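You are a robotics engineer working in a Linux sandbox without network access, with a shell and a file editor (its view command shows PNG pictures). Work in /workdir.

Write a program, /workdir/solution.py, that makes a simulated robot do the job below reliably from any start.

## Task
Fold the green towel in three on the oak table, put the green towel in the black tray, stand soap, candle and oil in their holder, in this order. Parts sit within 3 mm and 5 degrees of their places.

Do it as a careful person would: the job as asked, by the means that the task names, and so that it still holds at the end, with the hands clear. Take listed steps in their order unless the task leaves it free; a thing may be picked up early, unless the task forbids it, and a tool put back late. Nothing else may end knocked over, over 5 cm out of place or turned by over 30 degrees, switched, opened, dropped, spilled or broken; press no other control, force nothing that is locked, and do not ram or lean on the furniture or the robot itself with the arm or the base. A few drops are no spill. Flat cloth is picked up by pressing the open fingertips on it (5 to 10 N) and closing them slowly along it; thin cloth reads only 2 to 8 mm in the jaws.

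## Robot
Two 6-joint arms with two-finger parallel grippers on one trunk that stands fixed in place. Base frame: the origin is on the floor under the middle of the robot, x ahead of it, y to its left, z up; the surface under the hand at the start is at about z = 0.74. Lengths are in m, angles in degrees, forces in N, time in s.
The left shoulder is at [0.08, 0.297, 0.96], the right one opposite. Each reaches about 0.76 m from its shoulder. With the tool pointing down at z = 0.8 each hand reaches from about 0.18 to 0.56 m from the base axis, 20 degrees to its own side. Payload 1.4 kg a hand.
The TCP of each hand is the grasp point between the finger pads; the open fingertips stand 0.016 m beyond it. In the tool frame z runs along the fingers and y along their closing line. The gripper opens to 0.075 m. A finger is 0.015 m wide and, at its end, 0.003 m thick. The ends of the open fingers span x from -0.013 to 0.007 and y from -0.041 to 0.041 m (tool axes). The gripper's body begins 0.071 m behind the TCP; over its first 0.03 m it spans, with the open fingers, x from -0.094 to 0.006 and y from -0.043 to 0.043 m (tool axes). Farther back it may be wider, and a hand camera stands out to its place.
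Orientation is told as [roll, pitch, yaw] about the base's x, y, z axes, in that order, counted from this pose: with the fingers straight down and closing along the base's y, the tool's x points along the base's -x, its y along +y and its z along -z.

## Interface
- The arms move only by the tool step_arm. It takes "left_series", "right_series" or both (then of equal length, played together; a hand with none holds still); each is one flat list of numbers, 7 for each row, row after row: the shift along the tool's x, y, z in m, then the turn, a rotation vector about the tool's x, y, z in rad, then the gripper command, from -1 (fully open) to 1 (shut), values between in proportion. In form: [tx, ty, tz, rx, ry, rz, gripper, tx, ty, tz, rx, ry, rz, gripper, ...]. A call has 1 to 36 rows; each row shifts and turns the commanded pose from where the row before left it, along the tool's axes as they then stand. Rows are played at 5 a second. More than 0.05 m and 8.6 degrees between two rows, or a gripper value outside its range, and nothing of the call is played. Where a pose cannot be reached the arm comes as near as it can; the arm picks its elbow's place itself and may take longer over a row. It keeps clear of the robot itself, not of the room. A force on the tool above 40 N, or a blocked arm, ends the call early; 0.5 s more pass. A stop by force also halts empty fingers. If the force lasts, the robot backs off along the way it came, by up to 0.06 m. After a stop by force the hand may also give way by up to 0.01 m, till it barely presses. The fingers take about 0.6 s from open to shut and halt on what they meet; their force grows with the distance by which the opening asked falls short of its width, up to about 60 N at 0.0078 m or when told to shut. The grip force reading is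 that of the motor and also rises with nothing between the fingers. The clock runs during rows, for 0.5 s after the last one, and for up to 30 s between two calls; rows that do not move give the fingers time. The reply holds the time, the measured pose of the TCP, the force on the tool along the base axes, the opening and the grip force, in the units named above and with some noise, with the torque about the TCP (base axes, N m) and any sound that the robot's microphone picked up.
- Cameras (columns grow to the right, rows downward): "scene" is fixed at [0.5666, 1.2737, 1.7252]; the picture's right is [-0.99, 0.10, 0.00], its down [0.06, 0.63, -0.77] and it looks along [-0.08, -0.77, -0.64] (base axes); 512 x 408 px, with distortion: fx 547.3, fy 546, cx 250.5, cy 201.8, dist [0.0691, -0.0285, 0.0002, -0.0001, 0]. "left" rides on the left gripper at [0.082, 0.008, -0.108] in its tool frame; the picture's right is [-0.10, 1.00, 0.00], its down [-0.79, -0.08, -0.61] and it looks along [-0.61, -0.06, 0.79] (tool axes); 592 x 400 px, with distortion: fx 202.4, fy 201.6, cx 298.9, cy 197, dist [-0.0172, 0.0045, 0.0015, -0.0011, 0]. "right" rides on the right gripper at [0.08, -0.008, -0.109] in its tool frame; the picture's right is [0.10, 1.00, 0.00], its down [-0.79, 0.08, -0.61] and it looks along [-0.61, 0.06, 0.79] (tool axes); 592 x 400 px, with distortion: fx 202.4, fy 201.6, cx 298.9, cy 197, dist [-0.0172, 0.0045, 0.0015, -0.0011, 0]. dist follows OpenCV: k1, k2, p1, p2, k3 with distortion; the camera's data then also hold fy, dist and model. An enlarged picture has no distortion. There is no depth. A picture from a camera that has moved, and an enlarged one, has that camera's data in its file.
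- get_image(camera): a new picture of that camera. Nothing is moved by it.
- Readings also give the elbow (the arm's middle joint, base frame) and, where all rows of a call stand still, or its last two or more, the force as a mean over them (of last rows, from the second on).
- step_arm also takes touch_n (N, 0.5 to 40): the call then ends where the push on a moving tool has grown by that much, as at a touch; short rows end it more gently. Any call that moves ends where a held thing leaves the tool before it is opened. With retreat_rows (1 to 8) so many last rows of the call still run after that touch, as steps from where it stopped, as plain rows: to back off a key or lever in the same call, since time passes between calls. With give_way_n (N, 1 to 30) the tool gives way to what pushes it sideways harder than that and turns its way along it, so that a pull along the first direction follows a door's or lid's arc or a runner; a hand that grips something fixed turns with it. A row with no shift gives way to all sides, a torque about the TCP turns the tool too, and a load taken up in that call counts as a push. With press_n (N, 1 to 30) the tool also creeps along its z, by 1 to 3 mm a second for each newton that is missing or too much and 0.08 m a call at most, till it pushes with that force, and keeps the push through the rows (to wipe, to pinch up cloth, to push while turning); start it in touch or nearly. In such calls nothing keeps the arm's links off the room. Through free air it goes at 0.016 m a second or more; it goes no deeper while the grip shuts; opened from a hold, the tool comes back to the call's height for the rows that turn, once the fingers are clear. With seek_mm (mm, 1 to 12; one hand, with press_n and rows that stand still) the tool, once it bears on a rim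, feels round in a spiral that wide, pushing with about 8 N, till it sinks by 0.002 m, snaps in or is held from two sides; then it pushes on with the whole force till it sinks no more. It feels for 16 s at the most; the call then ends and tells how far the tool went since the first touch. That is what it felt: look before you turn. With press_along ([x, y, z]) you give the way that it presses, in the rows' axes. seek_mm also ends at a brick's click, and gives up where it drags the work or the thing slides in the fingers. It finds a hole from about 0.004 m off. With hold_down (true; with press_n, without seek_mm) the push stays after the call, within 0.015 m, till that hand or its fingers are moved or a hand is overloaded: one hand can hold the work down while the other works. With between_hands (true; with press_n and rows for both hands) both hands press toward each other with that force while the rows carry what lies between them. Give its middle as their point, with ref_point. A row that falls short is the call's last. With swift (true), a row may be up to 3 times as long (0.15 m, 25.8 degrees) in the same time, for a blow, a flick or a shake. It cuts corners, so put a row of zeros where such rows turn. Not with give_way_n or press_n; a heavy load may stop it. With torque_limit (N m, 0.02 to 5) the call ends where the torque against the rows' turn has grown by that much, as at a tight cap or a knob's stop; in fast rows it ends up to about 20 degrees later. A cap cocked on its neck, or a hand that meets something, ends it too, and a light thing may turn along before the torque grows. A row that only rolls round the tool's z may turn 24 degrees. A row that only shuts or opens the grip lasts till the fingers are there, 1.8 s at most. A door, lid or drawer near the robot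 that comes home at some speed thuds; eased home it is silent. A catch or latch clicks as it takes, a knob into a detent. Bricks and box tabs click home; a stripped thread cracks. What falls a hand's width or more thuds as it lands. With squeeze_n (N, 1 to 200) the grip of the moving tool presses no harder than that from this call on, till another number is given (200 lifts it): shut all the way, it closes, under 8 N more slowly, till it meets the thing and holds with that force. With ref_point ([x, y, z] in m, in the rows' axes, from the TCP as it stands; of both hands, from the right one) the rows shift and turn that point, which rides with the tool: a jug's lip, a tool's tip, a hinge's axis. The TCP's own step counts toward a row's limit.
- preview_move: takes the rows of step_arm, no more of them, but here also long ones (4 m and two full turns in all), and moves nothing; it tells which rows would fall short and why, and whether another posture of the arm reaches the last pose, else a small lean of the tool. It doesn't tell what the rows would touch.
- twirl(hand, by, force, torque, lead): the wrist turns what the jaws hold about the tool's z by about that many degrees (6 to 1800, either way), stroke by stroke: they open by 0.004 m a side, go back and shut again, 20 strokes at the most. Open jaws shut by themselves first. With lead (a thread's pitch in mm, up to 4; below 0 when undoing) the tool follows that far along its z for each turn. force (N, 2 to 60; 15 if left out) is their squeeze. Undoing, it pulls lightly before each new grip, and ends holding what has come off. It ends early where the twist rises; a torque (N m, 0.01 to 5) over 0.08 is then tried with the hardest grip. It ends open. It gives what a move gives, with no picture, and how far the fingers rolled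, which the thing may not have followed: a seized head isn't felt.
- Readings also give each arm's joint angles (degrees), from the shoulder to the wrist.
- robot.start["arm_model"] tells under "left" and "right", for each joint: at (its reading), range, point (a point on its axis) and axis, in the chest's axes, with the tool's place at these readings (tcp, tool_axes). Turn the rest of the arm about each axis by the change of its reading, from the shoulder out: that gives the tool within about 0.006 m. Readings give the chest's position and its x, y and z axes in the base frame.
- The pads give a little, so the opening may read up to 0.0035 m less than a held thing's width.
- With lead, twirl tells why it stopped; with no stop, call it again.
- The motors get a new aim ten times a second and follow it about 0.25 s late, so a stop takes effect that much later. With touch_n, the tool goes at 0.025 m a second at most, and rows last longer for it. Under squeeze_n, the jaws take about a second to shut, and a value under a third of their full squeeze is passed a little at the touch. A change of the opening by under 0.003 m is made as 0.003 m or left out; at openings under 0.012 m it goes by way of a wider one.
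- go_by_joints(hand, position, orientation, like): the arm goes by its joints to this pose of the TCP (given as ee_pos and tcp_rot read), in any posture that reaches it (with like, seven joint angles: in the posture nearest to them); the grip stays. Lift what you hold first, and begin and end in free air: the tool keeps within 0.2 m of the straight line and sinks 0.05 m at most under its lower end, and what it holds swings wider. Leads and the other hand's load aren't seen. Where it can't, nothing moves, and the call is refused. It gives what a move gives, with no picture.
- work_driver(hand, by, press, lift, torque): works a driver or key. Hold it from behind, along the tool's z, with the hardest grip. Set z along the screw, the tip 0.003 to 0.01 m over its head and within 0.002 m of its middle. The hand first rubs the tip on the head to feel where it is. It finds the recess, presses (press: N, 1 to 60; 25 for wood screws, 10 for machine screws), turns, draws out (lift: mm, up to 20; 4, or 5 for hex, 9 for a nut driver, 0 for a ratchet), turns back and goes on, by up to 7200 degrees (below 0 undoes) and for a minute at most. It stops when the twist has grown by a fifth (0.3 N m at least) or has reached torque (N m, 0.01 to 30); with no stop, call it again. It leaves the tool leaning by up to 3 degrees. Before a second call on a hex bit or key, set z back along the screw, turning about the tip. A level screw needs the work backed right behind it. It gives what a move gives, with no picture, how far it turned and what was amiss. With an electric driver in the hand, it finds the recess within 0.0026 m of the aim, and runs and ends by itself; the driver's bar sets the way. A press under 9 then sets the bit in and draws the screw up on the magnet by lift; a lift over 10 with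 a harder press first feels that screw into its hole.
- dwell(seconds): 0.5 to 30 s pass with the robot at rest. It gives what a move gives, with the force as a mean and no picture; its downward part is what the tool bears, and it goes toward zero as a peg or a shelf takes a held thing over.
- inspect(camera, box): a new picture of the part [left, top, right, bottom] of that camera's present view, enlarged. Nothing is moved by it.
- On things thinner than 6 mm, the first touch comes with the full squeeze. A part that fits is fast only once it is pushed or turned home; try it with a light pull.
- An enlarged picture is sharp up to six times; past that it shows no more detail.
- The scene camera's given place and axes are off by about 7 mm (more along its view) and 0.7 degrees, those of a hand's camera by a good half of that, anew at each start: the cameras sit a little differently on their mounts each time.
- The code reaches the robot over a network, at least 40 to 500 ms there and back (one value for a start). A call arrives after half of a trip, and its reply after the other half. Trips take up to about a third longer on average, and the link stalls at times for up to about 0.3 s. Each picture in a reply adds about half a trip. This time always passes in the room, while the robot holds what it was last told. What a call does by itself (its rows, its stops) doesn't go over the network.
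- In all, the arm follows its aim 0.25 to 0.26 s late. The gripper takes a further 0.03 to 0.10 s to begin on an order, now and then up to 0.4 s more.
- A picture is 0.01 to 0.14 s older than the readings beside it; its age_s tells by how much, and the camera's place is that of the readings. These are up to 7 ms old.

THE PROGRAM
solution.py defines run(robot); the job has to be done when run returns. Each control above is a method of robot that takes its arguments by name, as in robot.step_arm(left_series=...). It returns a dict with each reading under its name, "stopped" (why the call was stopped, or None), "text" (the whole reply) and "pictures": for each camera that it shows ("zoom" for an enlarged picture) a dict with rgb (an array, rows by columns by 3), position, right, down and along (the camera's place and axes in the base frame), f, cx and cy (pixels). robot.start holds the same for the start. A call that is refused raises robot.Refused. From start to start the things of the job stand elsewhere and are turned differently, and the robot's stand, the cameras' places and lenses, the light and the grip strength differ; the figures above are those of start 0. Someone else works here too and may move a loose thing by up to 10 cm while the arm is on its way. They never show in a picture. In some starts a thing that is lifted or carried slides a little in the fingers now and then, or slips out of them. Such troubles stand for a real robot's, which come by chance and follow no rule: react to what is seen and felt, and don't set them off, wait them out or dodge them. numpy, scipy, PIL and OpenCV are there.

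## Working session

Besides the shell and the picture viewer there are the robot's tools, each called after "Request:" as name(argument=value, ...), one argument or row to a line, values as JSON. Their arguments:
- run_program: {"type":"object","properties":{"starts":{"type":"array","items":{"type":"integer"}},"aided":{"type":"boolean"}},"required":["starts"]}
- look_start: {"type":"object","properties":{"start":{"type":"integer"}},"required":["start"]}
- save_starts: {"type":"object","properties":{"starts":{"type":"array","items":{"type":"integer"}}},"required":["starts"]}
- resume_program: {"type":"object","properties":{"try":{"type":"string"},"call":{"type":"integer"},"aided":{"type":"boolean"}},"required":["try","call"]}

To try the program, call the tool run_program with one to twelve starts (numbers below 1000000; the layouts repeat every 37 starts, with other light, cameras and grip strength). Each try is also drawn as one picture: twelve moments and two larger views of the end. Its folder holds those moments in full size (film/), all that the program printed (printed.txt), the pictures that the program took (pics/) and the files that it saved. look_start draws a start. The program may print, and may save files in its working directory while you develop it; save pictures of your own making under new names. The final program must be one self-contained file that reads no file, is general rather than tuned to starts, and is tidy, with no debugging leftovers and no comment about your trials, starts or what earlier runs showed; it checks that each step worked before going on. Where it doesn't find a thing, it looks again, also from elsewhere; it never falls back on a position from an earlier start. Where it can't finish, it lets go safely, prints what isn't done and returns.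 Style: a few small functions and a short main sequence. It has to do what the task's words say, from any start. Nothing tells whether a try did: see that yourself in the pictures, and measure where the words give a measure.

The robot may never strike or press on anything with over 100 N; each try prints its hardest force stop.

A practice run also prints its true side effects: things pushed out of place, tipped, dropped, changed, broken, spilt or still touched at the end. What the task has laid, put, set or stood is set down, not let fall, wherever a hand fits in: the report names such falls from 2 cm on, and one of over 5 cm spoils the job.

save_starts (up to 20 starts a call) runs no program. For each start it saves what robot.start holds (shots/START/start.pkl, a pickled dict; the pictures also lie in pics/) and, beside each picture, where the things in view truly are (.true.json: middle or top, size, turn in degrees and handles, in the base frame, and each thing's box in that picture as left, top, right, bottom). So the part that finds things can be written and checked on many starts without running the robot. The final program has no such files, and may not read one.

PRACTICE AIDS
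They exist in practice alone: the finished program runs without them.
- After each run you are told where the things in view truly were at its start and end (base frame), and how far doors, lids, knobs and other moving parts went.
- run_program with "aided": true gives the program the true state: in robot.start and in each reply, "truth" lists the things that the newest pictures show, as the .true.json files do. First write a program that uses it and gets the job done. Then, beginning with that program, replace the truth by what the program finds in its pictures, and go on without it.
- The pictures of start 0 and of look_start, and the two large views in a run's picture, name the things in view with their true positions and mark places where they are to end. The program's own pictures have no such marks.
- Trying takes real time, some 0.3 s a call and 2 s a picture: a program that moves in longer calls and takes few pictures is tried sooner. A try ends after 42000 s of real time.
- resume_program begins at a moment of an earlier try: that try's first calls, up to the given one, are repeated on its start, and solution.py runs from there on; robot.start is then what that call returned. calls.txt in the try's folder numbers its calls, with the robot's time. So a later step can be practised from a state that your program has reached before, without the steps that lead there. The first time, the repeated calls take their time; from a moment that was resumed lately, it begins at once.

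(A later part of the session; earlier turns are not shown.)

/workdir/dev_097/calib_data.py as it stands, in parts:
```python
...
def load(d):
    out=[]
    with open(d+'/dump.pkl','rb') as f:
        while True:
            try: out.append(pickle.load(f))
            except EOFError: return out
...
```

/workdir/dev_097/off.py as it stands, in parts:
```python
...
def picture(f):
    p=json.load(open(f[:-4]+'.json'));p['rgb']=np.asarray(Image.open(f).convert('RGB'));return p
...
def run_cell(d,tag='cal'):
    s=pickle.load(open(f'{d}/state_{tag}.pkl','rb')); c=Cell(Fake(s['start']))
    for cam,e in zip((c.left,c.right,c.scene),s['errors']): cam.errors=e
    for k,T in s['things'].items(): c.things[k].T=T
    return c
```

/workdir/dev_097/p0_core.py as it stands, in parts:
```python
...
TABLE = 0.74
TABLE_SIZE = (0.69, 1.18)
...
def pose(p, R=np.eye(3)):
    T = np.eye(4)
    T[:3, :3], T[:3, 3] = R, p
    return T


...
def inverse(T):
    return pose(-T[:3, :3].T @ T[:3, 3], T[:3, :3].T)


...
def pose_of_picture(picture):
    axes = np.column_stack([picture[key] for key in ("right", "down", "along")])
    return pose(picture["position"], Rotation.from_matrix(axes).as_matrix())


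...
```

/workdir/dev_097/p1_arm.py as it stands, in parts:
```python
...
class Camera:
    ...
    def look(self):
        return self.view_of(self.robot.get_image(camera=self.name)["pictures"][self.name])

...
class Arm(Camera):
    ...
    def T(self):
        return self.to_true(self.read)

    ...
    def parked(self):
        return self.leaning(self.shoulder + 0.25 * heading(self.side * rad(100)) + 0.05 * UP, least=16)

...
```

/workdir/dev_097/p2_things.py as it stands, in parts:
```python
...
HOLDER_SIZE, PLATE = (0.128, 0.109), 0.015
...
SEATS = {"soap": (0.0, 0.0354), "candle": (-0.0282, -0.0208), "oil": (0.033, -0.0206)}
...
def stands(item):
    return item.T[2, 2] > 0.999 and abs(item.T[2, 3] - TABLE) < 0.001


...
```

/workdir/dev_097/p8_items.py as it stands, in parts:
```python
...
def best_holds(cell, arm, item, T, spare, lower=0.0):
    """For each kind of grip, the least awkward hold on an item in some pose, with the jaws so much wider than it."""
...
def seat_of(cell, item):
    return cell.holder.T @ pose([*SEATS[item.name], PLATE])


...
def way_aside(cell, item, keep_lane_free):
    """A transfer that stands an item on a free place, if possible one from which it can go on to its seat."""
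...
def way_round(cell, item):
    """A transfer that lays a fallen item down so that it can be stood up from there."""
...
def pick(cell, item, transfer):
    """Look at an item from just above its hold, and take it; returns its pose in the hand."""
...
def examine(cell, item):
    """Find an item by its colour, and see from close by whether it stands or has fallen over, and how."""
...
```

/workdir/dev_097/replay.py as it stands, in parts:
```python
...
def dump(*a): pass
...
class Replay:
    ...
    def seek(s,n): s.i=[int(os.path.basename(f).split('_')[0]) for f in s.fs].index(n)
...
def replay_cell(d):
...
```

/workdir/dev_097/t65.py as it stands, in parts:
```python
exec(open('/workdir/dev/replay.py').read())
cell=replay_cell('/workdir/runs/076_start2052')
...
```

```bash
cd /workdir; cat > dev/t116.py <<'EOF'
exec(open('/workdir/dev/replay.py').read())
def report(cell,it):
    for stage in range(len(cell.seated)+1):
        t=time.time()
        n=[len(best_holds(cell,a,it,it.T,0.025,l)) for a in cell.arms[:1] for l in (0,0.01,0.02,0.028)]
        a=way_aside(cell,it,False); r=a or way_round(cell,it)
        print('   seated',len(cell.seated),'picks',n,'aside',bool(a),'round',bool(r),round(time.time()-t,1),flush=True)
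        if r or not cell.seated: break
        o=list(cell.seated)[-1]; tr=way_aside(cell,o,False); print('    take out',o.name,bool(tr))
        if not tr: break
        cell.seated.pop(o); o.T=tr.place.T@inverse(tr.pick.T)@o.T
d='/workdir/runs/097_start2100'
cell=replay_cell(d); R=cell.robot; cell.lane=pose([0.45,-0.2,TABLE])
for it in cell.items[:2]: cell.seated[it]=pose([*SEATS[it.name],PLATE]); it.T=seat_of(cell,it)
R.seek(277)
def look_down(arm,*a):
    arm.read=pose_of_picture(picture(R.fs[R.i]))@inverse(arm.mount); return arm.look()
examine(cell,cell.items[2]); cell.left.read=cell.left.parked(); print(cell.items[2].middle)
pickle.dump({k:t.T for k,t in cell.things.items()},open('tmp/s2100.pkl','wb'))
report(cell,cell.items[2])
for st in (193,62,64,66,67,69,71):
    s=pickle.load(open(f'runs/079_start{st}/state_fail.pkl','rb')); cell=run_cell(f'runs/079_start{st}','fail'); cell.lane=s['lane']
    cell.left.wall = cell.right.wall = cell.table.T @ pose([TABLE_SIZE[0] / 2, 0, 0])
    for a in cell.arms: a.read=a.parked()
    cell.seated.update({cell.things[n]:T for n,T in s['seated'].items()})
    for it in cell.items:
        if it not in cell.seated and not stands(it):
            print(st,it.name,it.middle,it.T[:3,2],'holder',cell.holder.middle); report(cell,it)
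EOF
python dev/t116.py | grep -v "^find"
```

```text
Still running in the background as job /tmp/bash_jobs.1000/b52cdb929254 (pid 13391).
```

```bash
cd /workdir; cat /tmp/bash_jobs.1000/b52cdb929254/stdout /tmp/bash_jobs.1000/b52cdb929254/stderr; pkill -f t116.py; sleep 2; cat /tmp/bash_jobs.1000/b52cdb929254/stdout
```

```text
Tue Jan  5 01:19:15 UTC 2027
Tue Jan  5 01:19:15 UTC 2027
misfit 0.41266949082376514 [4, 1, 0, 0]
examine oil [ 0.84  0.14 -0.52] None
[0.464 0.236 0.789]
   seated 2 picks [0, 0, 0, 0] aside False round False 61.6
    take out candle True
   seated 1 picks [0, 0, 0, 0] aside False round False 55.9
    take out soap True
   seated 0 picks [5, 7, 7, 8] aside False round True 7.6
193 oil [0.707 0.326 0.765] [-0.948 -0.259  0.184] holder [0.656 0.259 0.755]
   seated 2 picks [0, 0, 0, 0] aside False round False 49.9
    take out candle True
   seated 1 picks [0, 0, 0, 0] aside False round False 62.9
    take out soap True
   seated 0 picks [0, 0, 0, 0] aside False round False 60.7
62 oil [ 0.427 -0.125  0.756] [ 0.423 -0.906  0.   ] holder [0.626 0.08  0.755]
   seated 2 picks [5, 5, 6, 6] aside True round True 1.1
64 soap [0.536 0.066 0.764] [-0.996  0.083  0.017] holder [0.577 0.136 0.755]
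   seated 0 picks [0, 0, 0, 0] aside False round False 16.0
66 oil [0.257 0.435 0.766] [ 0.795 -0.532  0.29 ] holder [0.332 0.416 0.756]
   seated 1 picks [0, 0, 3, 5] aside False round True 3.1
67 oil [0.652 0.084 0.762] [-0.87   0.47   0.147] holder [0.613 0.168 0.755]
   seated 2 picks [0, 0, 0, 0] aside False round False 66.4
    take out candle True
   seated 1 picks [0, 0, 0, 0] aside False round False 66.5
    take out soap True
   seated 0 picks [0, 0, 0, 0] aside False round False 68.1
69 candle [0.703 0.27  0.769] [-0.365  0.866  0.342] holder [0.704 0.367 0.755]
   seated 1 picks [0, 0, 0, 0] aside False round False 41.5
```

```bash
cd /workdir; cmp solution.py solution_096.py && echo same; wc solution.py; grep -n "#D\|open(\|pickle\|truth\|np.load\|imread\|imwrite" solution.py | head; python -c "import ast,sys; ast.parse(open('solution.py').read()); print('ok')"; grep -n "^def \|^class " solution.py | wc -l
```

```text
same
  2404  14947 116457 solution.py
ok
194
```

```bash
cd /workdir; cat dev/p9_main*; 
```

```text
# ---------------------------------------------------------------- the job

def clear_lane(cell, failures):
    """Choose where to fold, and set the items that stand there aside."""
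    if failures:
        find_items(cell, True)
    plan = find_towel(cell)
    cell.lane, cell.heap = choose_lane(cell), plan.grid[::6, ::6][plan.mask[::6, ::6]] + 0.04 * UP
    log('LANE', cell.lane[:2, 3], round(np.degrees(azimuth(cell.lane[:3, 0])))) #D
    for item in sorted(cell.items, key=lambda item: -item.middle[1]):
        if intrusion(cell, cell.lane, item.middle) > 0:
            set_aside(cell, item, True)
    cell.heap = cell.heap[:0]
    save_state(cell, 'clear') #D


def do_towel(cell, failures):
    """Fold the towel, unless it still lies folded from the last try, and put it in the tray."""
    try:
        plan = find_towel(cell) if cell.folded else None
        cell.folded = cell.folded and is_folded(plan) and outside(cell.tray.T, TRAY_SIZE, plan.outline).min() > 0
        T = plan.box[0] if cell.folded else fold_towel(cell, failures)
        cell.folded = True
        cell.extra['pack'] = T; save_state(cell, 'pack') #D
        draw_tray_out(cell)
        lay_in_tray(cell, lift_folded(cell, T))
        if not lies_in_tray(cell):
            raise Failed("the towel does not lie folded in the tray")
    except Exception:
        log('TROUBLE', sys.exc_info()[1]); corners(cell, 'fail', [0.45, 0, 0.8], 0.5) #D
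        put_down(cell)
        raise


def do_item(cell, failures):
    """Stand the next of the items in the holder."""
    find_items(cell, failures)
    if not cell.seated:
        draw_holder_near(cell)
    stand_in_holder(cell, cell.items[len(cell.seated)])


def put_back(cell, failures):
    """Push the tray and the holder back to where they stood, if they have been slid far from there."""
    def is_away(thing):
        park(*cell.arms)
        if thing is cell.tray:
            tray_has_moved(cell)
        else:
            survey(cell, [thing])
        log('AWAY', thing.name, (thing.T - cell.homes[thing])[:2, 3], np.degrees(turn_between(thing.T, cell.homes[thing]))[2], true_error(cell, thing)) #D
        return norm((thing.T - cell.homes[thing])[:2, 3]) > 0.044 or norm(turn_between(thing.T, cell.homes[thing])) > rad(27)

    for thing in filter(is_away, cell.homes):
        shove(cell, thing, cell.homes[thing])
        if is_away(thing):
            raise Failed(f"the {thing.name} is not back in its place")


def persist(cell, step, tries):
    """Try a step till it works, opening the hands after each failure; returns whether it has worked."""
    for failures in range(tries):
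        try:
            step(cell, failures)
            return True
        except Exception as trouble:
            print("Trouble:", trouble)
            log('FAILED', trouble, [x.name for x in traceback.extract_tb(trouble.__traceback__)][1:]) #D
            set_jaws(cell.arms, WIDEST, squeeze_n=200)
            save_state(cell, 'fail') #D
    return False


def run(robot):
    cell = Cell(robot)
    steps = [(get_bearings, 5, "find the things"), (clear_lane, 10, "make room for the towel"),
             (do_towel, 12, "fold the towel in three and put it in the tray"),
             *((do_item, 12, f"stand the {name} in the holder") for name in ITEMS)]
    while steps and persist(cell, *steps[0][:2]):
        steps.pop(0)
    if not persist(cell, put_back, 7):
        print("Not done: put back what was slid aside")
    persist(cell, lambda cell, failures: park(*cell.arms), 2)
    for _, _, words in steps:
        print("Not done:", words)
```

```bash
cd /workdir; grep -v " #D$" dev/p8_items* | sed -n 1,330p
```

```text
# ---------------------------------------------------------------- handling the items

GRIP_HEIGHT = {"soap": 0.042, "candle": 0.04, "oil": 0.044}
RING_WIDTH = {"candle": 0.053, "oil": 0.04}
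LIFT, SQUEEZE = 0.07, 30
Hold = namedtuple("Hold", "cost T width")
Transfer = namedtuple("Transfer", "cost arm pick place")


def looks_past_deck(T):
    """Whether a hand's camera sees the table under the fingers past the edge of the robot's deck."""
    sight = np.linspace(at(T[:3, 3], TABLE), apply(T, CAMERA_PLACE), 24)
    return (np.abs(sight) > DECK).any(1).all()


def strain(arm, T, opening, obstacles):
    """How awkward a pose is for picking or placing; infinite if it is out of reach or too near to something."""
    if abs(T[2, 1]) > 0.5 or T[2, 2] > -0.4 or not (arm.reaches(T, 7) and arm.reaches(shifted(T, LIFT * UP), 5)):
        return np.inf
    gap = min(clearance(T, opening, obstacles), lowest_point(T) - TABLE + 0.003)
    if gap < 0.004 or not looks_past_deck(shifted(T, LIFT * UP)):
        return np.inf
    q, slack = joints_for(arm.shoulder, T)
    return 3 * (1 + T[2, 2] + abs(T[2, 1])) + max(0, 1 - gap / 0.015) + max(0, 1 - slack / 25) + 0.05 * abs(q[5])


def blocks_view(T, point, obstacles):
    """Whether something stands between a hand's camera and a point."""
    sight = np.linspace(point, apply(T, CAMERA_PLACE), 12)[3:]
    return distance.cdist(sight, obstacles).min() < 0.012


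@contextmanager
def trying(cell, hold):
    """Remember a hold if something goes wrong with it, so that the next try takes another."""
    cell.bad_holds.append(hold.T)
    yield
    cell.bad_holds.pop()


def failures_at(cell, T):
    return sum(norm((U - T)[:3, 3]) < 0.015 and norm(turn_between(U, T)) < rad(17) for U in cell.bad_holds)


def best_holds(cell, arm, item, T, spare, lower=0.0):
    """For each kind of grip, the least awkward hold on an item in some pose, with the jaws so much wider than it."""
    holds, obstacles = {}, cell.obstacles(item)
    obstacles = obstacles[np.argsort(np.linalg.norm(obstacles - T[:3, 3], axis=1))[:700]]
    for yaw, tilt in product(range(0, 360, 90 if item.name == "soap" else 15), range(-90, 140, 5)):
        back = (0.011 if item.name == "soap" else 0.008) * (abs(tilt) > 40)
        grip = pose((GRIP_HEIGHT[item.name] - lower) * UP, tool(rad(yaw), rad(tilt))) @ pose(-back * UP)
        width = item.size[1 if yaw % 180 == 0 else 0]
        cost = strain(arm, T @ grip, min(width + spare, WIDEST), obstacles) + 0.7 * (width > 0.05) - min(tilt, 0) / 30
        if cost < holds.get((tilt, width), [np.inf])[0]:
            cost += 0.4 * blocks_view(T @ grip, T[:3, 3], obstacles) + failures_at(cell, T @ grip)
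            holds[tilt, width] = min(holds.get((tilt, width), (np.inf,)), Hold(cost, T @ grip, width), key=lambda hold: hold[0])
    return holds


def best_transfer(cell, item, start, goal, lowerings=(0.0,)):
    """The best way to take an item from one pose to another with one grip, so much nearer its foot; None if there is none."""
    choices = []
    for arm, lower in product(cell.arms, lowerings):
        if max(norm(T[:3, 3] - arm.shoulder) for T in (start, goal)) < 0.8:
            picks = best_holds(cell, arm, item, start, 0.025, lower)
            places = picks and best_holds(cell, arm, item, goal, 0.012, lower)
            choices += [Transfer(picks[kind].cost + 1.5 * places[kind].cost + 10 * lower, arm, picks[kind], places[kind])
                        for kind in picks if kind in places]
    return min(choices, key=lambda transfer: transfer.cost, default=None)


def seat_of(cell, item):
    return cell.holder.T @ pose([*SEATS[item.name], PLATE])


def way_to_seat(cell, item, T):
    """The transfer that takes an item from a pose to its seat, in full view of the hand's camera; None if there is none."""
    transfer = best_transfer(cell, item, T, seat_of(cell, item))
    return transfer if transfer and looks_past_deck(transfer.pick.T) else None


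def free_places(cell, item, keep_lane_free):
    """Places on the table with room for an item, the handiest first."""
    places = plan_grid(pose([0.4, 0.2, TABLE]), 0.6, 0.03).reshape(-1, 3)
    room = np.minimum(distance.cdist(places[:, :2], np.vstack([cell.obstacles(item), cell.heap])[:, :2]).min(1),
                      -outside(cell.table.T, TABLE_SIZE, places))
    depth = keep_lane_free * np.maximum(intrusion(cell, cell.lane, places) + 0.003, 0)
    good = (room > (item.size[0] / 2 + 0.02 if stands(item) else 0.07)) & (outside(cell.tray.T, TRAY_SIZE, places) > 0) & (depth < 0.05)
    reach = np.min([np.linalg.norm((places - arm.shoulder)[:, :2], axis=1) for arm in cell.arms], axis=0)
    cost = np.linalg.norm(places - item.middle, axis=1) + 2 * np.abs(reach - 0.4) - 5 * np.minimum(room, 0.085) + 40 * depth
    return [places[i] for i in np.argsort(cost) if good[i] and 0.2 < reach[i] < 0.6][:25]


def way_aside(cell, item, keep_lane_free):
    """A transfer that stands an item on a free place, if possible one from which it can go on to its seat."""
    transfers = []
    for place, yaw in product(free_places(cell, item, keep_lane_free), rad(range(0, 180 if item.name == "soap" else 1, 45))):
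        T = upright(place, cell.left.bearing(place) + yaw)
        transfer = best_transfer(cell, item, item.T, T)
        if transfer and way_to_seat(cell, item, T):
            return transfer
        transfers += [transfer] if transfer else []
        if keep_lane_free and len(transfers) > 11:
            break
    return transfers[0] if transfers else None


def way_round(cell, item):
    """A transfer that lays a fallen item down so that it can be stood up from there."""
    for place, arm, side in product(free_places(cell, item, False), cell.arms, (-1, 1)):
        yaw = arm.bearing(place) + side * np.pi / 2
        if best_transfer(cell, item, lying(item, place, yaw), upright(place, yaw + np.pi / 2)):
            transfer = best_transfer(cell, item, item.T, lying(item, place, yaw), (0.0, 0.01, 0.02, 0.028))
            if transfer:
                return transfer
    return None


def grasp(arm, T, width):
    """Go down to a hold and close the jaws on something of a known width."""
    move({arm: [shifted(T, 0.035 * UP)]}, step=0.02)
    move({arm: [shifted(T, 0.005 * UP)]}, step=0.006)
    settle(arm, T, 0.0015)
    if norm((arm.T - T)[:3, 3]) > 0.007:
        raise Failed("the hand does not get down to its hold")
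    play({arm: [(arm.read, 0)] * 3}, squeeze_n=SQUEEZE)
    if abs(arm.width - width) > 0.006:
        raise Failed("the fingers close on something else or on nothing")


def look_at_item(cell, arm, item):
    """Make sure with a hand's camera that an item is where it was, and make its pose more exact."""
    before, view = item.T, close_view(cell, arm, item)
    share = sharpen(item, view)
    if share < LEAST_MATCH[item.name] - 0.05 or norm((item.T - before)[:3, 3]) > 0.015:
        raise Failed(f"the {item.name} is not where it was")
    if item.name == "candle" and wick_shows(item.T, view) < 0:
        raise Failed("the candle's wick is at its other end")
    if item.name != "soap" and abs(item.T[2, 2]) > 0.5:
        item.T = pose(item.T[:3, 3], before[:3, :3])


def pick(cell, item, transfer):
    """Look at an item from just above its hold, and take it; returns its pose in the hand."""
    arm, hold = transfer.arm, transfer.pick
    grip, arm.opening = inverse(item.T) @ hold.T, WIDEST
    park(arm.other)
    with trying(cell, hold):
        travel({arm: shifted(hold.T, LIFT * UP)}, rest=2)
        look_at_item(cell, arm, item)
        arm.opening = min(hold.width + 0.025, WIDEST)
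        grasp(arm, item.T @ grip, hold.width)
    held = inverse(arm.T) @ item.T
    return shifted(held, [0, -apply(held, GRIP_HEIGHT[item.name] * UP)[1], 0])


def bring(cell, arm, item, held, T):
    """Carry a held item to a pose, low over the table and rising over what is in the way."""
    obstacles = np.vstack([cell.obstacles(item), cell.heap])

    def lifted(U):
        for rise in np.arange(0, 0.2, 0.01):
            V = shifted(U, rise * UP)
            load = apply(V @ held, item.own_skin)
            if (min(load[:, 2].min(), lowest_point(V)) > TABLE + 0.018 and clearance(V, arm.width, obstacles) > 0.012
                    and distance.cdist(load * [1, 1, 0.6], obstacles * [1, 1, 0.6]).min() > 0.018):
                break
        return V

    goal = T @ inverse(held)
    ends = lifted(shifted(arm.T, 0.02 * UP)), lifted(goal)
    move({arm: [shifted(arm.T, 0.015 * UP)]}, step=0.01)
    stations = [lifted(arm.eased(U)) for U in arm.arc(ends[1], ends[0], 24)]
    heights = ndimage.maximum_filter1d([U[2, 3] for U in [ends[0]] + stations], 3)
    stations = [arm.raised(shifted(U, (z - U[2, 3]) * UP), TABLE) for U, z in zip([ends[0]] + stations, heights)]
    move({arm: stations + [goal]}, step=0.025, rest=2)
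    item.T = arm.T @ held


def has_slid(cell, item, before, after):
    """Whether the edges of a held item have shifted between two views from the hand that holds it."""
    shown = ~(after.hidden | hidden_by_items(cell, item, after, 0.008))
    where = after.cover(item.points, 2) & shown
    old, new = (shown * np.minimum(np.linalg.norm(np.gradient(np.log(cv2.merge(view.smooth) + 0.05), axis=(0, 1)), axis=(0, 3)), 0.12)
                for view in (before, after))
    likeness, shift = max((np.corrcoef(old[where], np.roll(new, rows, 0)[where])[0, 1], rows) for rows in range(-12, 13))
    return likeness < 0.3 or abs(shift) > 2


def look_at_holder(cell, arm):
    """Make sure with a hand's camera, or else the scene camera, that the holder is where it was, and make its pose more exact."""
    before = cell.holder.T
    for camera in (arm, cell.scene):
        view = close_view(cell, camera, cell.holder, 0.02)
        likeness = fit_holder(cell.holder, view, (0.003, 0.003, 0.003 * (camera is arm), 0.02))
        if likeness > 0.5:
            cell.holder.T = blend(before, cell.holder.T, 0.7 if camera is arm else 1)
            return
        cell.holder.T = before
    raise Failed("the holder is not where it was")


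def likeliest_offset(misses):
    """Where the seat most likely is, given the offsets at which an item has landed on its rim."""
    spots = plan_grid(pose(0), 0.008, 0.0005).reshape(-1, 3)
    chance = np.exp(-(spots ** 2).sum(1) / 0.004 ** 2)
    for miss in misses:
        chance *= 1 - 0.9 * np.exp(-((spots - at(miss, 0)) ** 2).sum(1) / 0.0016 ** 2)
    return spots[np.argmax(chance)]


def bear_down(arm, force):
    """Lower a held item with a light push till it sinks no more."""
    for rows in (16, 7, 8, 8, 8, 8):
        height = arm.T[2, 3]
        if press([arm], force, [0] * rows) or height - arm.T[2, 3] < 0.002:
            return


def tap(arm, T):
    """Press a held item down toward a pose, with a wiggle if it catches halfway; returns where it ends, from that pose."""
    bear_down(arm, 4)
    if 0.002 < (arm.T - T)[2, 3] < 0.007:
        press([arm], 6, [0] * 12, wiggle=0.002)
    return (arm.T - T)[:3, 3]


def feel_in(arm, T):
    """Lower a held item into a pose; where it lands on the rim, lift it and try a little to the side."""
    aim, drift, ends = np.zeros(3), np.zeros(3), []
    for _ in range(20):
        settle(arm, shifted(T, at(aim - drift, 0.019)), 0.0007)
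        above = (arm.T - T)[:3, 3]
        ends.append(tap(arm, T))
        floor = max(0.002, np.median([end[2] for end in ends if 0.007 < end[2] < 0.016] or 0) - 0.008)
        if ends[-1][2] < floor:
            return
        aim = next((end for end in ends[-3:] if end[2] < floor), likeliest_offset(ends))
        drift += (ends[-1] - above - drift) / min(len(ends) + 0.3, 3)
        move({arm: [shifted(arm.T, 0.016 * UP)]}, step=0.01)
    raise Failed("the item does not go into its seat")


def release(arm):
    set_jaws([arm], min(arm.width + 0.012, WIDEST), 3, squeeze_n=200)
    move({arm: [shifted(arm.T, 0.02 * UP), arm.raised(shifted(arm.T, LIFT * UP), TABLE)]}, step=0.02)


def set_on_table(cell, arm, item, held, T):
    bring(cell, arm, item, held, shifted(T, 0.02 * UP))
    bear_down(arm, 3)
    item.T = pose(at(apply(arm.T, held[:3, 3]), T[2, 3]), T[:3, :3])
    release(arm)


def set_aside(cell, item, keep_lane_free):
    """Set an item down on a free place; if no hand gets at it, clear away its nearest loose neighbour for the next try."""
    gaps = {loose: norm(loose.middle - item.middle) for loose in cell.items if loose not in cell.seated}
    for loose in sorted(gaps, key=gaps.get):
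        transfer = gaps[loose] < 0.13 and (way_aside(cell, loose, keep_lane_free) or not stands(loose) and way_round(cell, loose))
        if transfer:
            goal = transfer.place.T @ inverse(transfer.pick.T) @ loose.T
            set_on_table(cell, transfer.arm, loose, pick(cell, loose, transfer), goal)
            break
    if not transfer or loose is not item:
        raise Failed(f"the {item.name} is out of reach")


def is_seated(cell, arm, item):
    """Take a hand away from an item that it has let go; returns whether the item is seen upright in its seat."""
    view = close_view(cell, arm, item)
    park(arm)
    if top_shows(item, view) > 0.6:
        return item.name == "oil" or not leans(item, view)
    return top_shows(item, close_view(cell, cell.scene, item)) > 0.6


def prepare_transfer(cell, item):
    """Set an item down elsewhere, if need be, till one grip takes it to its seat; returns that transfer."""
    for _ in range(4):
        transfer = stands(item) and way_to_seat(cell, item, item.T)
        if transfer:
            return transfer
        set_aside(cell, item, False)
    raise Failed(f"the {item.name} cannot be brought to its seat")


def stand_in_holder(cell, item):
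    transfer = prepare_transfer(cell, item)
    arm, origin = transfer.arm, item.T
    place = inverse(cell.holder.T) @ transfer.place.T @ inverse(transfer.pick.T) @ item.T
    held, first_view = pick(cell, item, transfer), arm.look()
    try:
        bring(cell, arm, item, held, shifted(cell.holder.T @ place, 0.04 * UP))
        if has_slid(cell, item, first_view, arm.look()):
            held = held @ pose(-0.012 * UP)
            raise Failed(f"the {item.name} has slid in the fingers")
        with trying(cell, transfer.place):
            look_at_holder(cell, arm)
            feel_in(arm, cell.holder.T @ place @ inverse(held))
    except Exception:
        if abs(arm.width - transfer.pick.width) < 0.006:
            set_on_table(cell, arm, item, held, origin)
        raise
    release(arm)
    item.T = cell.holder.T @ place
    if not is_seated(cell, arm, item):
        raise Failed(f"the {item.name} does not stand in its seat")
    cell.seated[item] = place


def seating_strain(cell, T):
    """How awkward the worst seat is to fill, with the holder in some pose."""
    poses, costs = {thing: thing.T for thing in cell.things.values()}, []
    cell.holder.T = T
    for item in cell.items:
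        item.T = seat_of(cell, item)
        costs.append(min([hold.cost for arm in cell.arms for hold in best_holds(cell, arm, item, item.T, 0.012).values()] + [9]))
    for thing in poses:
        thing.T = poses[thing]
    return norm(np.square(costs)) ** 0.5


def make_room(cell, points):
    """Set aside the items that stand near some points."""
    cell.heap = points[points[:, 2] < TABLE + 0.1]
    try:
        for item in cell.items:
```

```bash
cd /workdir; grep -v " #D$" dev/p8_items* | sed -n 331,700p
```

```text
            if distance.cdist(item.skin, points).min() < 0.015:
                set_aside(cell, item, False)
    finally:
        cell.heap = points[:0]


def handy_pose(cell, arm):
    """Where the holder is best filled: where it stood, unless its seats are at the very end of the reach there."""
    home = cell.homes.get(cell.holder, cell.holder.T)
    if seating_strain(cell, home) < 2.8:
        return home
    poses = (shifted(home, -way * heading(arm.bearing(home[:3, 3]))) @ upright(0, yaw) for way in (0.04, 0.13) for yaw in rad((0, 20, -20)))
    return min(poses, key=lambda T: seating_strain(cell, T) + 30 * norm((T - home)[:3, 3]))


def draw_holder_near(cell):
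    """Take the holder by a ring and slide it to where it is best filled, if it does not stand there."""
    holder, arm = cell.holder, nearest_arm(cell, cell.holder.middle)
    name = min(RING_WIDTH, key=lambda name: norm(apply(holder.T, [*SEATS[name], 0]) - arm.shoulder))
    T, goal = arm.leaning(apply(holder.T, [*SEATS[name], PLATE + 0.008]), slack=10), handy_pose(cell, arm)
    if T is None or norm((goal - holder.T)[:3, 3]) < 0.02:
        return
    cell.homes.setdefault(holder, holder.T)
    grip = inverse(holder.T) @ T
    make_room(cell, np.vstack([apply(goal, holder.own_skin), apply(goal @ grip, ENVELOPE), apply(T, ENVELOPE)]))
    arm.opening = RING_WIDTH[name] + 0.012
    travel({arm: shifted(T, 0.05 * UP)}, rest=2)
    look_at_holder(cell, arm)
    grasp(arm, holder.T @ grip, RING_WIDTH[name])
    move({arm: [pose(at(goal[:3, 3], holder.T[2, 3]), goal[:3, :3]) @ grip]}, step=0.008, rest=2)
    release(arm)
    survey(cell, [holder])
    if norm((goal - holder.T)[:3, 3]) > 0.02:
        raise Failed("the holder has not come along")


def examine(cell, item):
    """Find an item by its colour, and see from close by whether it stands or has fallen over, and how."""
    before = item.middle
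    survey(cell, [item], roughly=True)
    arm, views = nearest_arm(cell, item.middle), [close_view(cell, cell.scene, item, 0.06)]
    spot_item(item, look_down(arm, item.middle, 0.2), cell.table)
    views.insert(0, close_view(cell, arm, item, 0.06))
    if fit_fallen(item, views, unit(at(item.middle - before, 0))) < 0.6:
        raise Failed(f"the {item.name} cannot be made out")


def find_items(cell, closely):
    """Find the holder and the items that are not in it yet; after trouble, look at those from close by."""
    loose = [item for item in cell.items if item not in cell.seated]
    for item in loose if closely else ():
        examine(cell, item)
    survey(cell, ([] if closely else loose) + [cell.holder])
    for item, place in cell.seated.items():
        item.T = cell.holder.T @ place
```

```bash
cd /workdir; cat dev/build.sh dev/final.sh; echo ----; cat dev/x32.py; echo ----; cat dev/x29.py; echo ----; cat runs/097_start2100/printed.txt; ls runs/097_start2100; wc -l runs/097_start2100/calls.txt
```

```text
#!/bin/bash
cd /workdir; cat dev/p[0-9]_*.py dev/dbg.py dev/$1.py > solution.py; python -m py_compile solution.py
python /workdir/dev/undef.py
#!/bin/bash
cd /workdir; cat dev/p[0-9]_*.py | grep -v ' #D$' > solution.py; python -m py_compile solution.py
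python /workdir/dev/undef.py; python -m pyflakes solution.py 2>/dev/null; wc solution.py
----
def experiment(robot):
    now = robot.start; robot.start = pickle.load(open('/workdir/shots/2118/start.pkl', 'rb')); cell = Cell(robot); cell.extra = {'gauge': 0}
    e, th = pickle.load(open('/workdir/runs/091_start2118/replay_cal.pkl', 'rb'))
    for c, x in zip((cell.left, cell.right, cell.scene), e): c.errors = x
    for k, T in pickle.load(open('/workdir/tmp/placed.pkl', 'rb'))[-1]['things'].items(): cell.things[k].T = T
    cell.homes[cell.holder] = th['holder']
    cell.lane = pose([0.45, -0.2, TABLE])
    cell.left.wall = cell.right.wall = cell.table.T @ pose([TABLE_SIZE[0] / 2, 0, 0])
    for a in cell.arms: a.take(now); a.opening = min(a.width, WIDEST)
    log('IS SEATED', is_seated(cell, cell.left, cell.items[0])); set_jaws(cell.arms, WIDEST, squeeze_n=200)
    persist(cell, lambda cell, n: do_item(cell, n + 1), 6)
    park(*cell.arms); cell.scene.look()
----
def experiment(robot):
    now = robot.start; robot.start = pickle.load(open('/workdir/shots/2074/start.pkl', 'rb')); cell = Cell(robot); cell.extra = {}
    e, _ = pickle.load(open('/workdir/runs/082_start2074/replay_cal.pkl', 'rb'))
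    for c, x in zip((cell.left, cell.right, cell.scene), e): c.errors = x
    for k, T in pickle.load(open('/workdir/tmp/s2074.pkl', 'rb')).items(): cell.things[k].T = T
    cell.lane = pose([0.45, -0.2, TABLE])
    for it in cell.items[:1]: cell.seated[it] = pose([*SEATS[it.name], PLATE])
    cell.left.wall = cell.right.wall = cell.table.T @ pose([TABLE_SIZE[0] / 2, 0, 0])
    for a in cell.arms: a.take(now)
    persist(cell, lambda cell, n: do_item(cell, n + 1), 4)
    persist(cell, do_item, 4)
    park(*cell.arms); cell.scene.look()
----
Trouble: a move was stopped: stopped in row 14 (left hand): the held thing left the tool; the commanded pose is now the measured one
Trouble: the oil is out of reach
Trouble: the oil is out of reach
Trouble: the oil is out of reach
Trouble: the oil is out of reach
Trouble: the oil is out of reach
Trouble: the oil is out of reach
Trouble: the oil is out of reach
Trouble: the oil is out of reach
Trouble: the oil is out of reach
Trouble: the oil is out of reach
Trouble: the oil is out of reach
Not done: stand the oil in the holder
calls.txt
film
film.png
pics
printed.txt
replay_cal.pkl
solution.py
395 runs/097_start2100/calls.txt
```

```bash
cd /workdir; cat dev/t116.py; cat /tmp/bash_jobs.1000/b52cdb929254/stdout | tail -30; echo ---; cat dev/x31.py
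```

```text
exec(open('/workdir/dev/replay.py').read())
def report(cell,it):
    for stage in range(len(cell.seated)+1):
        t=time.time()
        n=[len(best_holds(cell,a,it,it.T,0.025,l)) for a in cell.arms[:1] for l in (0,0.01,0.02,0.028)]
        a=way_aside(cell,it,False); r=a or way_round(cell,it)
        print('   seated',len(cell.seated),'picks',n,'aside',bool(a),'round',bool(r),round(time.time()-t,1),flush=True)
        if r or not cell.seated: break
        o=list(cell.seated)[-1]; tr=way_aside(cell,o,False); print('    take out',o.name,bool(tr))
        if not tr: break
        cell.seated.pop(o); o.T=tr.place.T@inverse(tr.pick.T)@o.T
d='/workdir/runs/097_start2100'
cell=replay_cell(d); R=cell.robot; cell.lane=pose([0.45,-0.2,TABLE])
for it in cell.items[:2]: cell.seated[it]=pose([*SEATS[it.name],PLATE]); it.T=seat_of(cell,it)
R.seek(277)
def look_down(arm,*a):
    arm.read=pose_of_picture(picture(R.fs[R.i]))@inverse(arm.mount); return arm.look()
examine(cell,cell.items[2]); cell.left.read=cell.left.parked(); print(cell.items[2].middle)
pickle.dump({k:t.T for k,t in cell.things.items()},open('tmp/s2100.pkl','wb'))
report(cell,cell.items[2])
for st in (193,62,64,66,67,69,71):
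    s=pickle.load(open(f'runs/079_start{st}/state_fail.pkl','rb')); cell=run_cell(f'runs/079_start{st}','fail'); cell.lane=s['lane']
    cell.left.wall = cell.right.wall = cell.table.T @ pose([TABLE_SIZE[0] / 2, 0, 0])
    for a in cell.arms: a.read=a.parked()
    cell.seated.update({cell.things[n]:T for n,T in s['seated'].items()})
    for it in cell.items:
        if it not in cell.seated and not stands(it):
            print(st,it.name,it.middle,it.T[:3,2],'holder',cell.holder.middle); report(cell,it)
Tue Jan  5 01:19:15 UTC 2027
misfit 0.41266949082376514 [4, 1, 0, 0]
examine oil [ 0.84  0.14 -0.52] None
[0.464 0.236 0.789]
   seated 2 picks [0, 0, 0, 0] aside False round False 61.6
    take out candle True
   seated 1 picks [0, 0, 0, 0] aside False round False 55.9
    take out soap True
   seated 0 picks [5, 7, 7, 8] aside False round True 7.6
193 oil [0.707 0.326 0.765] [-0.948 -0.259  0.184] holder [0.656 0.259 0.755]
   seated 2 picks [0, 0, 0, 0] aside False round False 49.9
    take out candle True
   seated 1 picks [0, 0, 0, 0] aside False round False 62.9
    take out soap True
   seated 0 picks [0, 0, 0, 0] aside False round False 60.7
62 oil [ 0.427 -0.125  0.756] [ 0.423 -0.906  0.   ] holder [0.626 0.08  0.755]
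   seated 2 picks [5, 5, 6, 6] aside True round True 1.1
64 soap [0.536 0.066 0.764] [-0.996  0.083  0.017] holder [0.577 0.136 0.755]
   seated 0 picks [0, 0, 0, 0] aside False round False 16.0
66 oil [0.257 0.435 0.766] [ 0.795 -0.532  0.29 ] holder [0.332 0.416 0.756]
   seated 1 picks [0, 0, 3, 5] aside False round True 3.1
67 oil [0.652 0.084 0.762] [-0.87   0.47   0.147] holder [0.613 0.168 0.755]
   seated 2 picks [0, 0, 0, 0] aside False round False 66.4
    take out candle True
   seated 1 picks [0, 0, 0, 0] aside False round False 66.5
    take out soap True
   seated 0 picks [0, 0, 0, 0] aside False round False 68.1
69 candle [0.703 0.27  0.769] [-0.365  0.866  0.342] holder [0.704 0.367 0.755]
   seated 1 picks [0, 0, 0, 0] aside False round False 41.5
---
_move, DROP = move, [None]
def move(paths, step=0.04, rest=0):
    if DROP[0] is not None and step == 0.025 and rest == 2:
        rows = rows_along(paths, step, 2); arm = next(iter(rows)); n = len(rows[arm]) - 2; k = max(2, round(DROP[0] * n)); DROP[0] = None
        w = min(arm.width + 0.012, WIDEST)
        play({arm: [(T, o if i < k - 2 else w) for i, (T, o) in enumerate(rows[arm][:k + 1])]})
        raise Failed('STAGED DROP %d/%d' % (k, n))
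    _move(paths, step, rest)
def experiment(robot):
    cell = quick_cell(robot); rng = np.random.default_rng(start_number(robot) + SEED)
    plan = find_towel(cell)
    cell.lane, cell.heap = choose_lane(cell), plan.grid[::6, ::6][plan.mask[::6, ::6]] + 0.04 * UP
    while len(cell.seated) < 3:
        DROP[0] = rng.uniform(0.3, 0.8); ok = persist(cell, do_item, 6); log('DONE', ok)
        if not ok: break
    park(*cell.arms); cell.scene.look()
    log('RESULT', [true_in_holder(cell, cell.things[n]) for n in ITEMS])
SEED = 1000 * 0
```

```bash
cd /workdir; sed -n 255,300p runs/097_start2100/calls.txt | cut -c1-150; ls runs/097_start2100/pics | grep png | sed -n 1,400p | tail -75 | head -30; cat dev/pics.py; grep -n "def obstacles" -A12 dev/p*.py; grep -n "def stands" -A6 dev/p*.py; grep -n "def fit_fallen" -A40 dev/p2*.py | grep -v " #D$"
```

```text
255 428.3 s get_image
256 428.6 s inspect
257 434.0 s step_arm
258 434.1 s get_image
259 435.0 s inspect
260 466.5 s step_arm
261 466.7 s get_image
262 466.9 s inspect
263 467.2 s get_image
264 467.4 s inspect
265 471.6 s step_arm
266 471.7 s get_image
267 471.9 s get_image
268 472.2 s inspect
269 477.7 s step_arm
270 477.9 s get_image
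271 478.7 s inspect
272 510.3 s step_arm
273 510.4 s get_image
274 510.6 s inspect
275 510.9 s get_image
276 511.2 s inspect
277 515.3 s step_arm
278 515.5 s get_image
279 515.7 s get_image
280 516.0 s inspect
281 521.6 s step_arm
282 521.9 s get_image
283 522.8 s inspect
284 554.3 s step_arm
285 554.5 s get_image
286 554.7 s inspect
287 555.0 s get_image
288 555.2 s inspect
289 559.4 s step_arm
290 559.5 s get_image
291 559.8 s get_image
292 560.0 s inspect
293 565.5 s step_arm
294 565.6 s get_image
295 566.6 s inspect
296 598.1 s step_arm
297 598.2 s get_image
298 598.5 s inspect
299 598.8 s get_image
300 599.0 s inspect
330_zoom.png
331_scene.png
332_zoom.png
334_left.png
335_left.png
336_zoom.png
338_scene.png
339_zoom.png
342_scene.png
343_zoom.png
344_scene.png
345_zoom.png
347_left.png
348_left.png
349_zoom.png
351_scene.png
352_zoom.png
354_scene.png
355_zoom.png
356_scene.png
357_zoom.png
359_left.png
360_left.png
361_zoom.png
363_scene.png
364_zoom.png
365_zoom.png
366_zoom.png
367_zoom.png
368_zoom.png
import sys,glob,os
from PIL import Image, ImageDraw
# usage: pics.py w cols run:start:from-to[:camera] ...
w,cols=int(sys.argv[1]),int(sys.argv[2]);fs=[]
for a in sys.argv[3:]:
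    r,s,n,*c=a.split(':');lo,hi=(list(map(int,n.split('-')))*2)[:2] if '-' not in n else map(int,n.split('-'))
    fs+=[f for f in sorted(glob.glob('/workdir/runs/%s_start%s/pics/*.png'%(r.zfill(3),s)),key=lambda f:int(os.path.basename(f).split('_')[0])) if lo<=int(os.path.basename(f).split('_')[0])<=hi and (not c or c[0] in f)]
h=int(w*0.75);W=Image.new('RGB',(w*min(cols,len(fs)),h*-(-len(fs)//cols)))
for k,f in enumerate(fs):
    im=Image.open(f).convert('RGB');s=min(w/im.width,h/im.height);im=im.resize((int(im.width*s),int(im.height*s)),Image.LANCZOS);ImageDraw.Draw(im).text((3,3),f.split('/')[3][4:].replace('start','s')+' '+os.path.basename(f)[:-4],fill=(255,255,0));W.paste(im,(w*(k%cols),h*(k//cols)))
W.save('/workdir/tmp/a.png');print(W.size)
dev/p4_cell.py:23:    def obstacles(self, *left_out):
dev/p4_cell.py-24-        return np.vstack([thing.skin for thing in self.things.values() if thing not in left_out + (self.table,)])
dev/p4_cell.py-25-
dev/p4_cell.py-26-
dev/p4_cell.py-27-def way_to(arm, T):
dev/p4_cell.py-28-    """Poses that lead up from the table, across above all things, and down to a pose."""
dev/p4_cell.py-29-    start = arm.raised(arm.T, CLEAR)
dev/p4_cell.py-30-    return [start] + [arm.eased(arm.raised(station, CLEAR)) for station in arm.arc(arm.raised(T, CLEAR), start)] + [T]
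dev/p4_cell.py-31-
dev/p4_cell.py-32-
dev/p4_cell.py-33-def travel(goals, rest=0):
dev/p4_cell.py-34-    move({arm: way_to(arm, T) for arm, T in goals.items()}, step=0.045, rest=rest)
dev/p4_cell.py-35-
dev/p2_things.py:207:def stands(item):
dev/p2_things.py-208-    return item.T[2, 2] > 0.999 and abs(item.T[2, 3] - TABLE) < 0.001
dev/p2_things.py-209-
dev/p2_things.py-210-
dev/p2_things.py-211-def top_shows(item, view):
dev/p2_things.py-212-    """How much of the place where an item's top should be has its colour in a view."""
dev/p2_things.py-213-    top = item.shape[item.shape[:, 2] > item.size[2] - 0.003]
241:def fit_fallen(item, views, way):
242-    """Fit an item that may stand, have fallen over, most likely along some way, or lean on something."""
243-    middle, fits = item.middle, []
244-    poses = [upright(at(middle, TABLE), yaw) for yaw in rad(range(0, 180 if item.name == "soap" else 1, 30))]
245-    for item.T in poses + [lying(item, middle, yaw) for yaw in rad(range(0, 360, 30))]:
246-        for free in (0, 1):
247-            share = refine(item, views, (0.03, 0.015, 0.008, 0.005), (0.05, 0.05, 0.02 * free, 0.5 * free, 0.5 * free, 0.5))
248-            fits.append((share - 0.12 * free + 0.3 * top_shows(item, views[0]) + 0.05 * item.T[:3, 2] @ (way + UP), item.T))
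249-    score, item.T = max(fits, key=lambda entry: entry[0])
250-    height = max(item.middle[2], TABLE + item.size[1] / 2)
251-    item.T = shifted(item.T, views[0].on_plane(views[0].pixels(item.middle), height) - item.middle)
252-    if item.name == "candle":
253-        item.T = max((item.T, item.T @ pose(item.size[2] * UP, DOWN)), key=lambda T: sum(wick_shows(T, view) for view in views))
254-    return score
255-
256-
257-def spot_tray(tray, view, table):
258-    """Set the tray's pose from its dark rectangle on the table; returns whether it shows."""
259-    score, T = best_rectangle(view, tray, view.mask("black") * 0.6, rad(np.arange(-90, 90, 6)), 0.01,
260-                              lambda grid: outside(table.T, TABLE_SIZE, grid) < -0.1)
261-    if score > 0.55:
262-        tray.T = T
263-    return score > 0.55
264-
265-
266-def sharpen(thing, view, doubt=0.0):
267-    """Fit a roughly known thing to a close view whose height may be in some doubt; returns how well it matches, at best one."""
268-    if thing.name == "holder":
269-        share = fit_holder(thing, view, (0.006, 0.006, doubt, 0.08))
270-    else:
271-        reaches = (0.04, 0.02, 0.012) if thing.name == "tray" else (0.03, 0.015, 0.007, 0.003)
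272-        share = refine(thing, [view], reaches, (0.05, 0.05, doubt, 0, 0, 0.5))
273-    if doubt:
274-        thing.T = pose(view.on_plane(view.pixels(thing.T[:3, 3])), thing.T[:3, :3])
275-    return share
```

```bash
cd /workdir; sed -n 232,256p runs/097_start2100/calls.txt | cut -c1-200; python dev/pics.py 400 4 097:2100:236-259
```

```text
232 396.7 s get_image
233 396.9 s inspect
234 397.2 s inspect
235 398.0 s inspect
236 402.9 s step_arm
237 403.1 s get_image
238 403.3 s inspect
239 404.5 s step_arm
240 406.3 s step_arm
241 407.4 s step_arm
242 408.4 s step_arm
243 410.7 s step_arm
244 410.9 s get_image
245 412.0 s step_arm
246 416.4 s step_arm
247 418.7 s step_arm
248 422.9 s step_arm
249 423.1 s get_image
250 423.3 s inspect
251 423.6 s get_image
252 423.8 s inspect
253 427.9 s step_arm
254 428.1 s get_image
255 428.3 s get_image
256 428.6 s inspect
(1600, 900)
```

View /workdir/tmp/a.png

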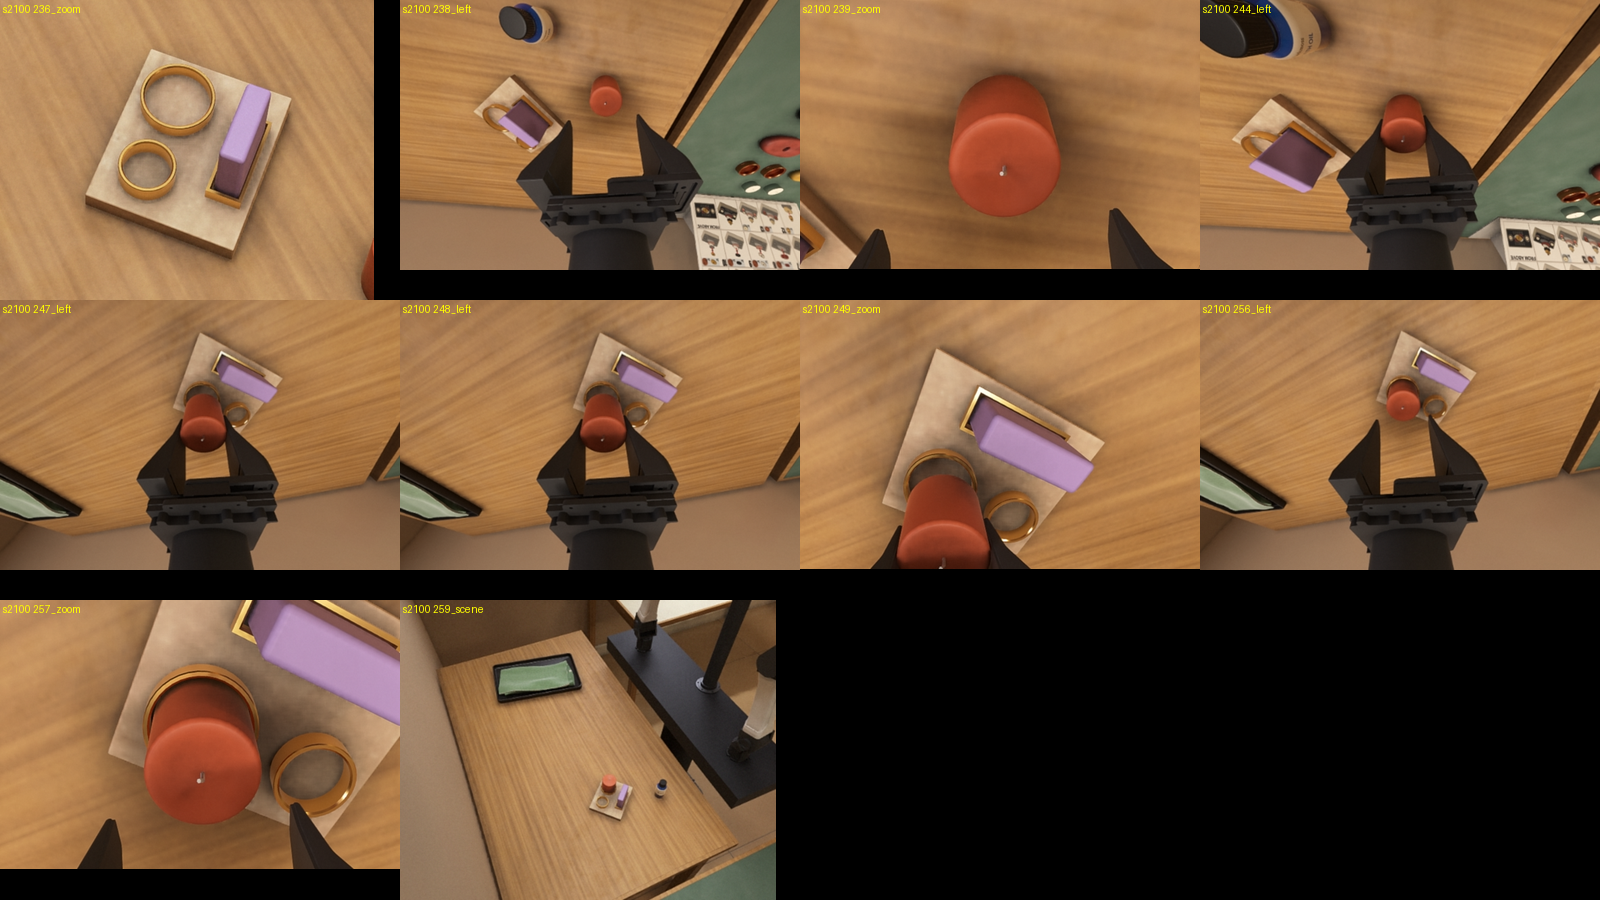

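```bash
cd /workdir; python dev/pics.py 500 3 097:2100:272-283
```

```text
(1500, 750)
```

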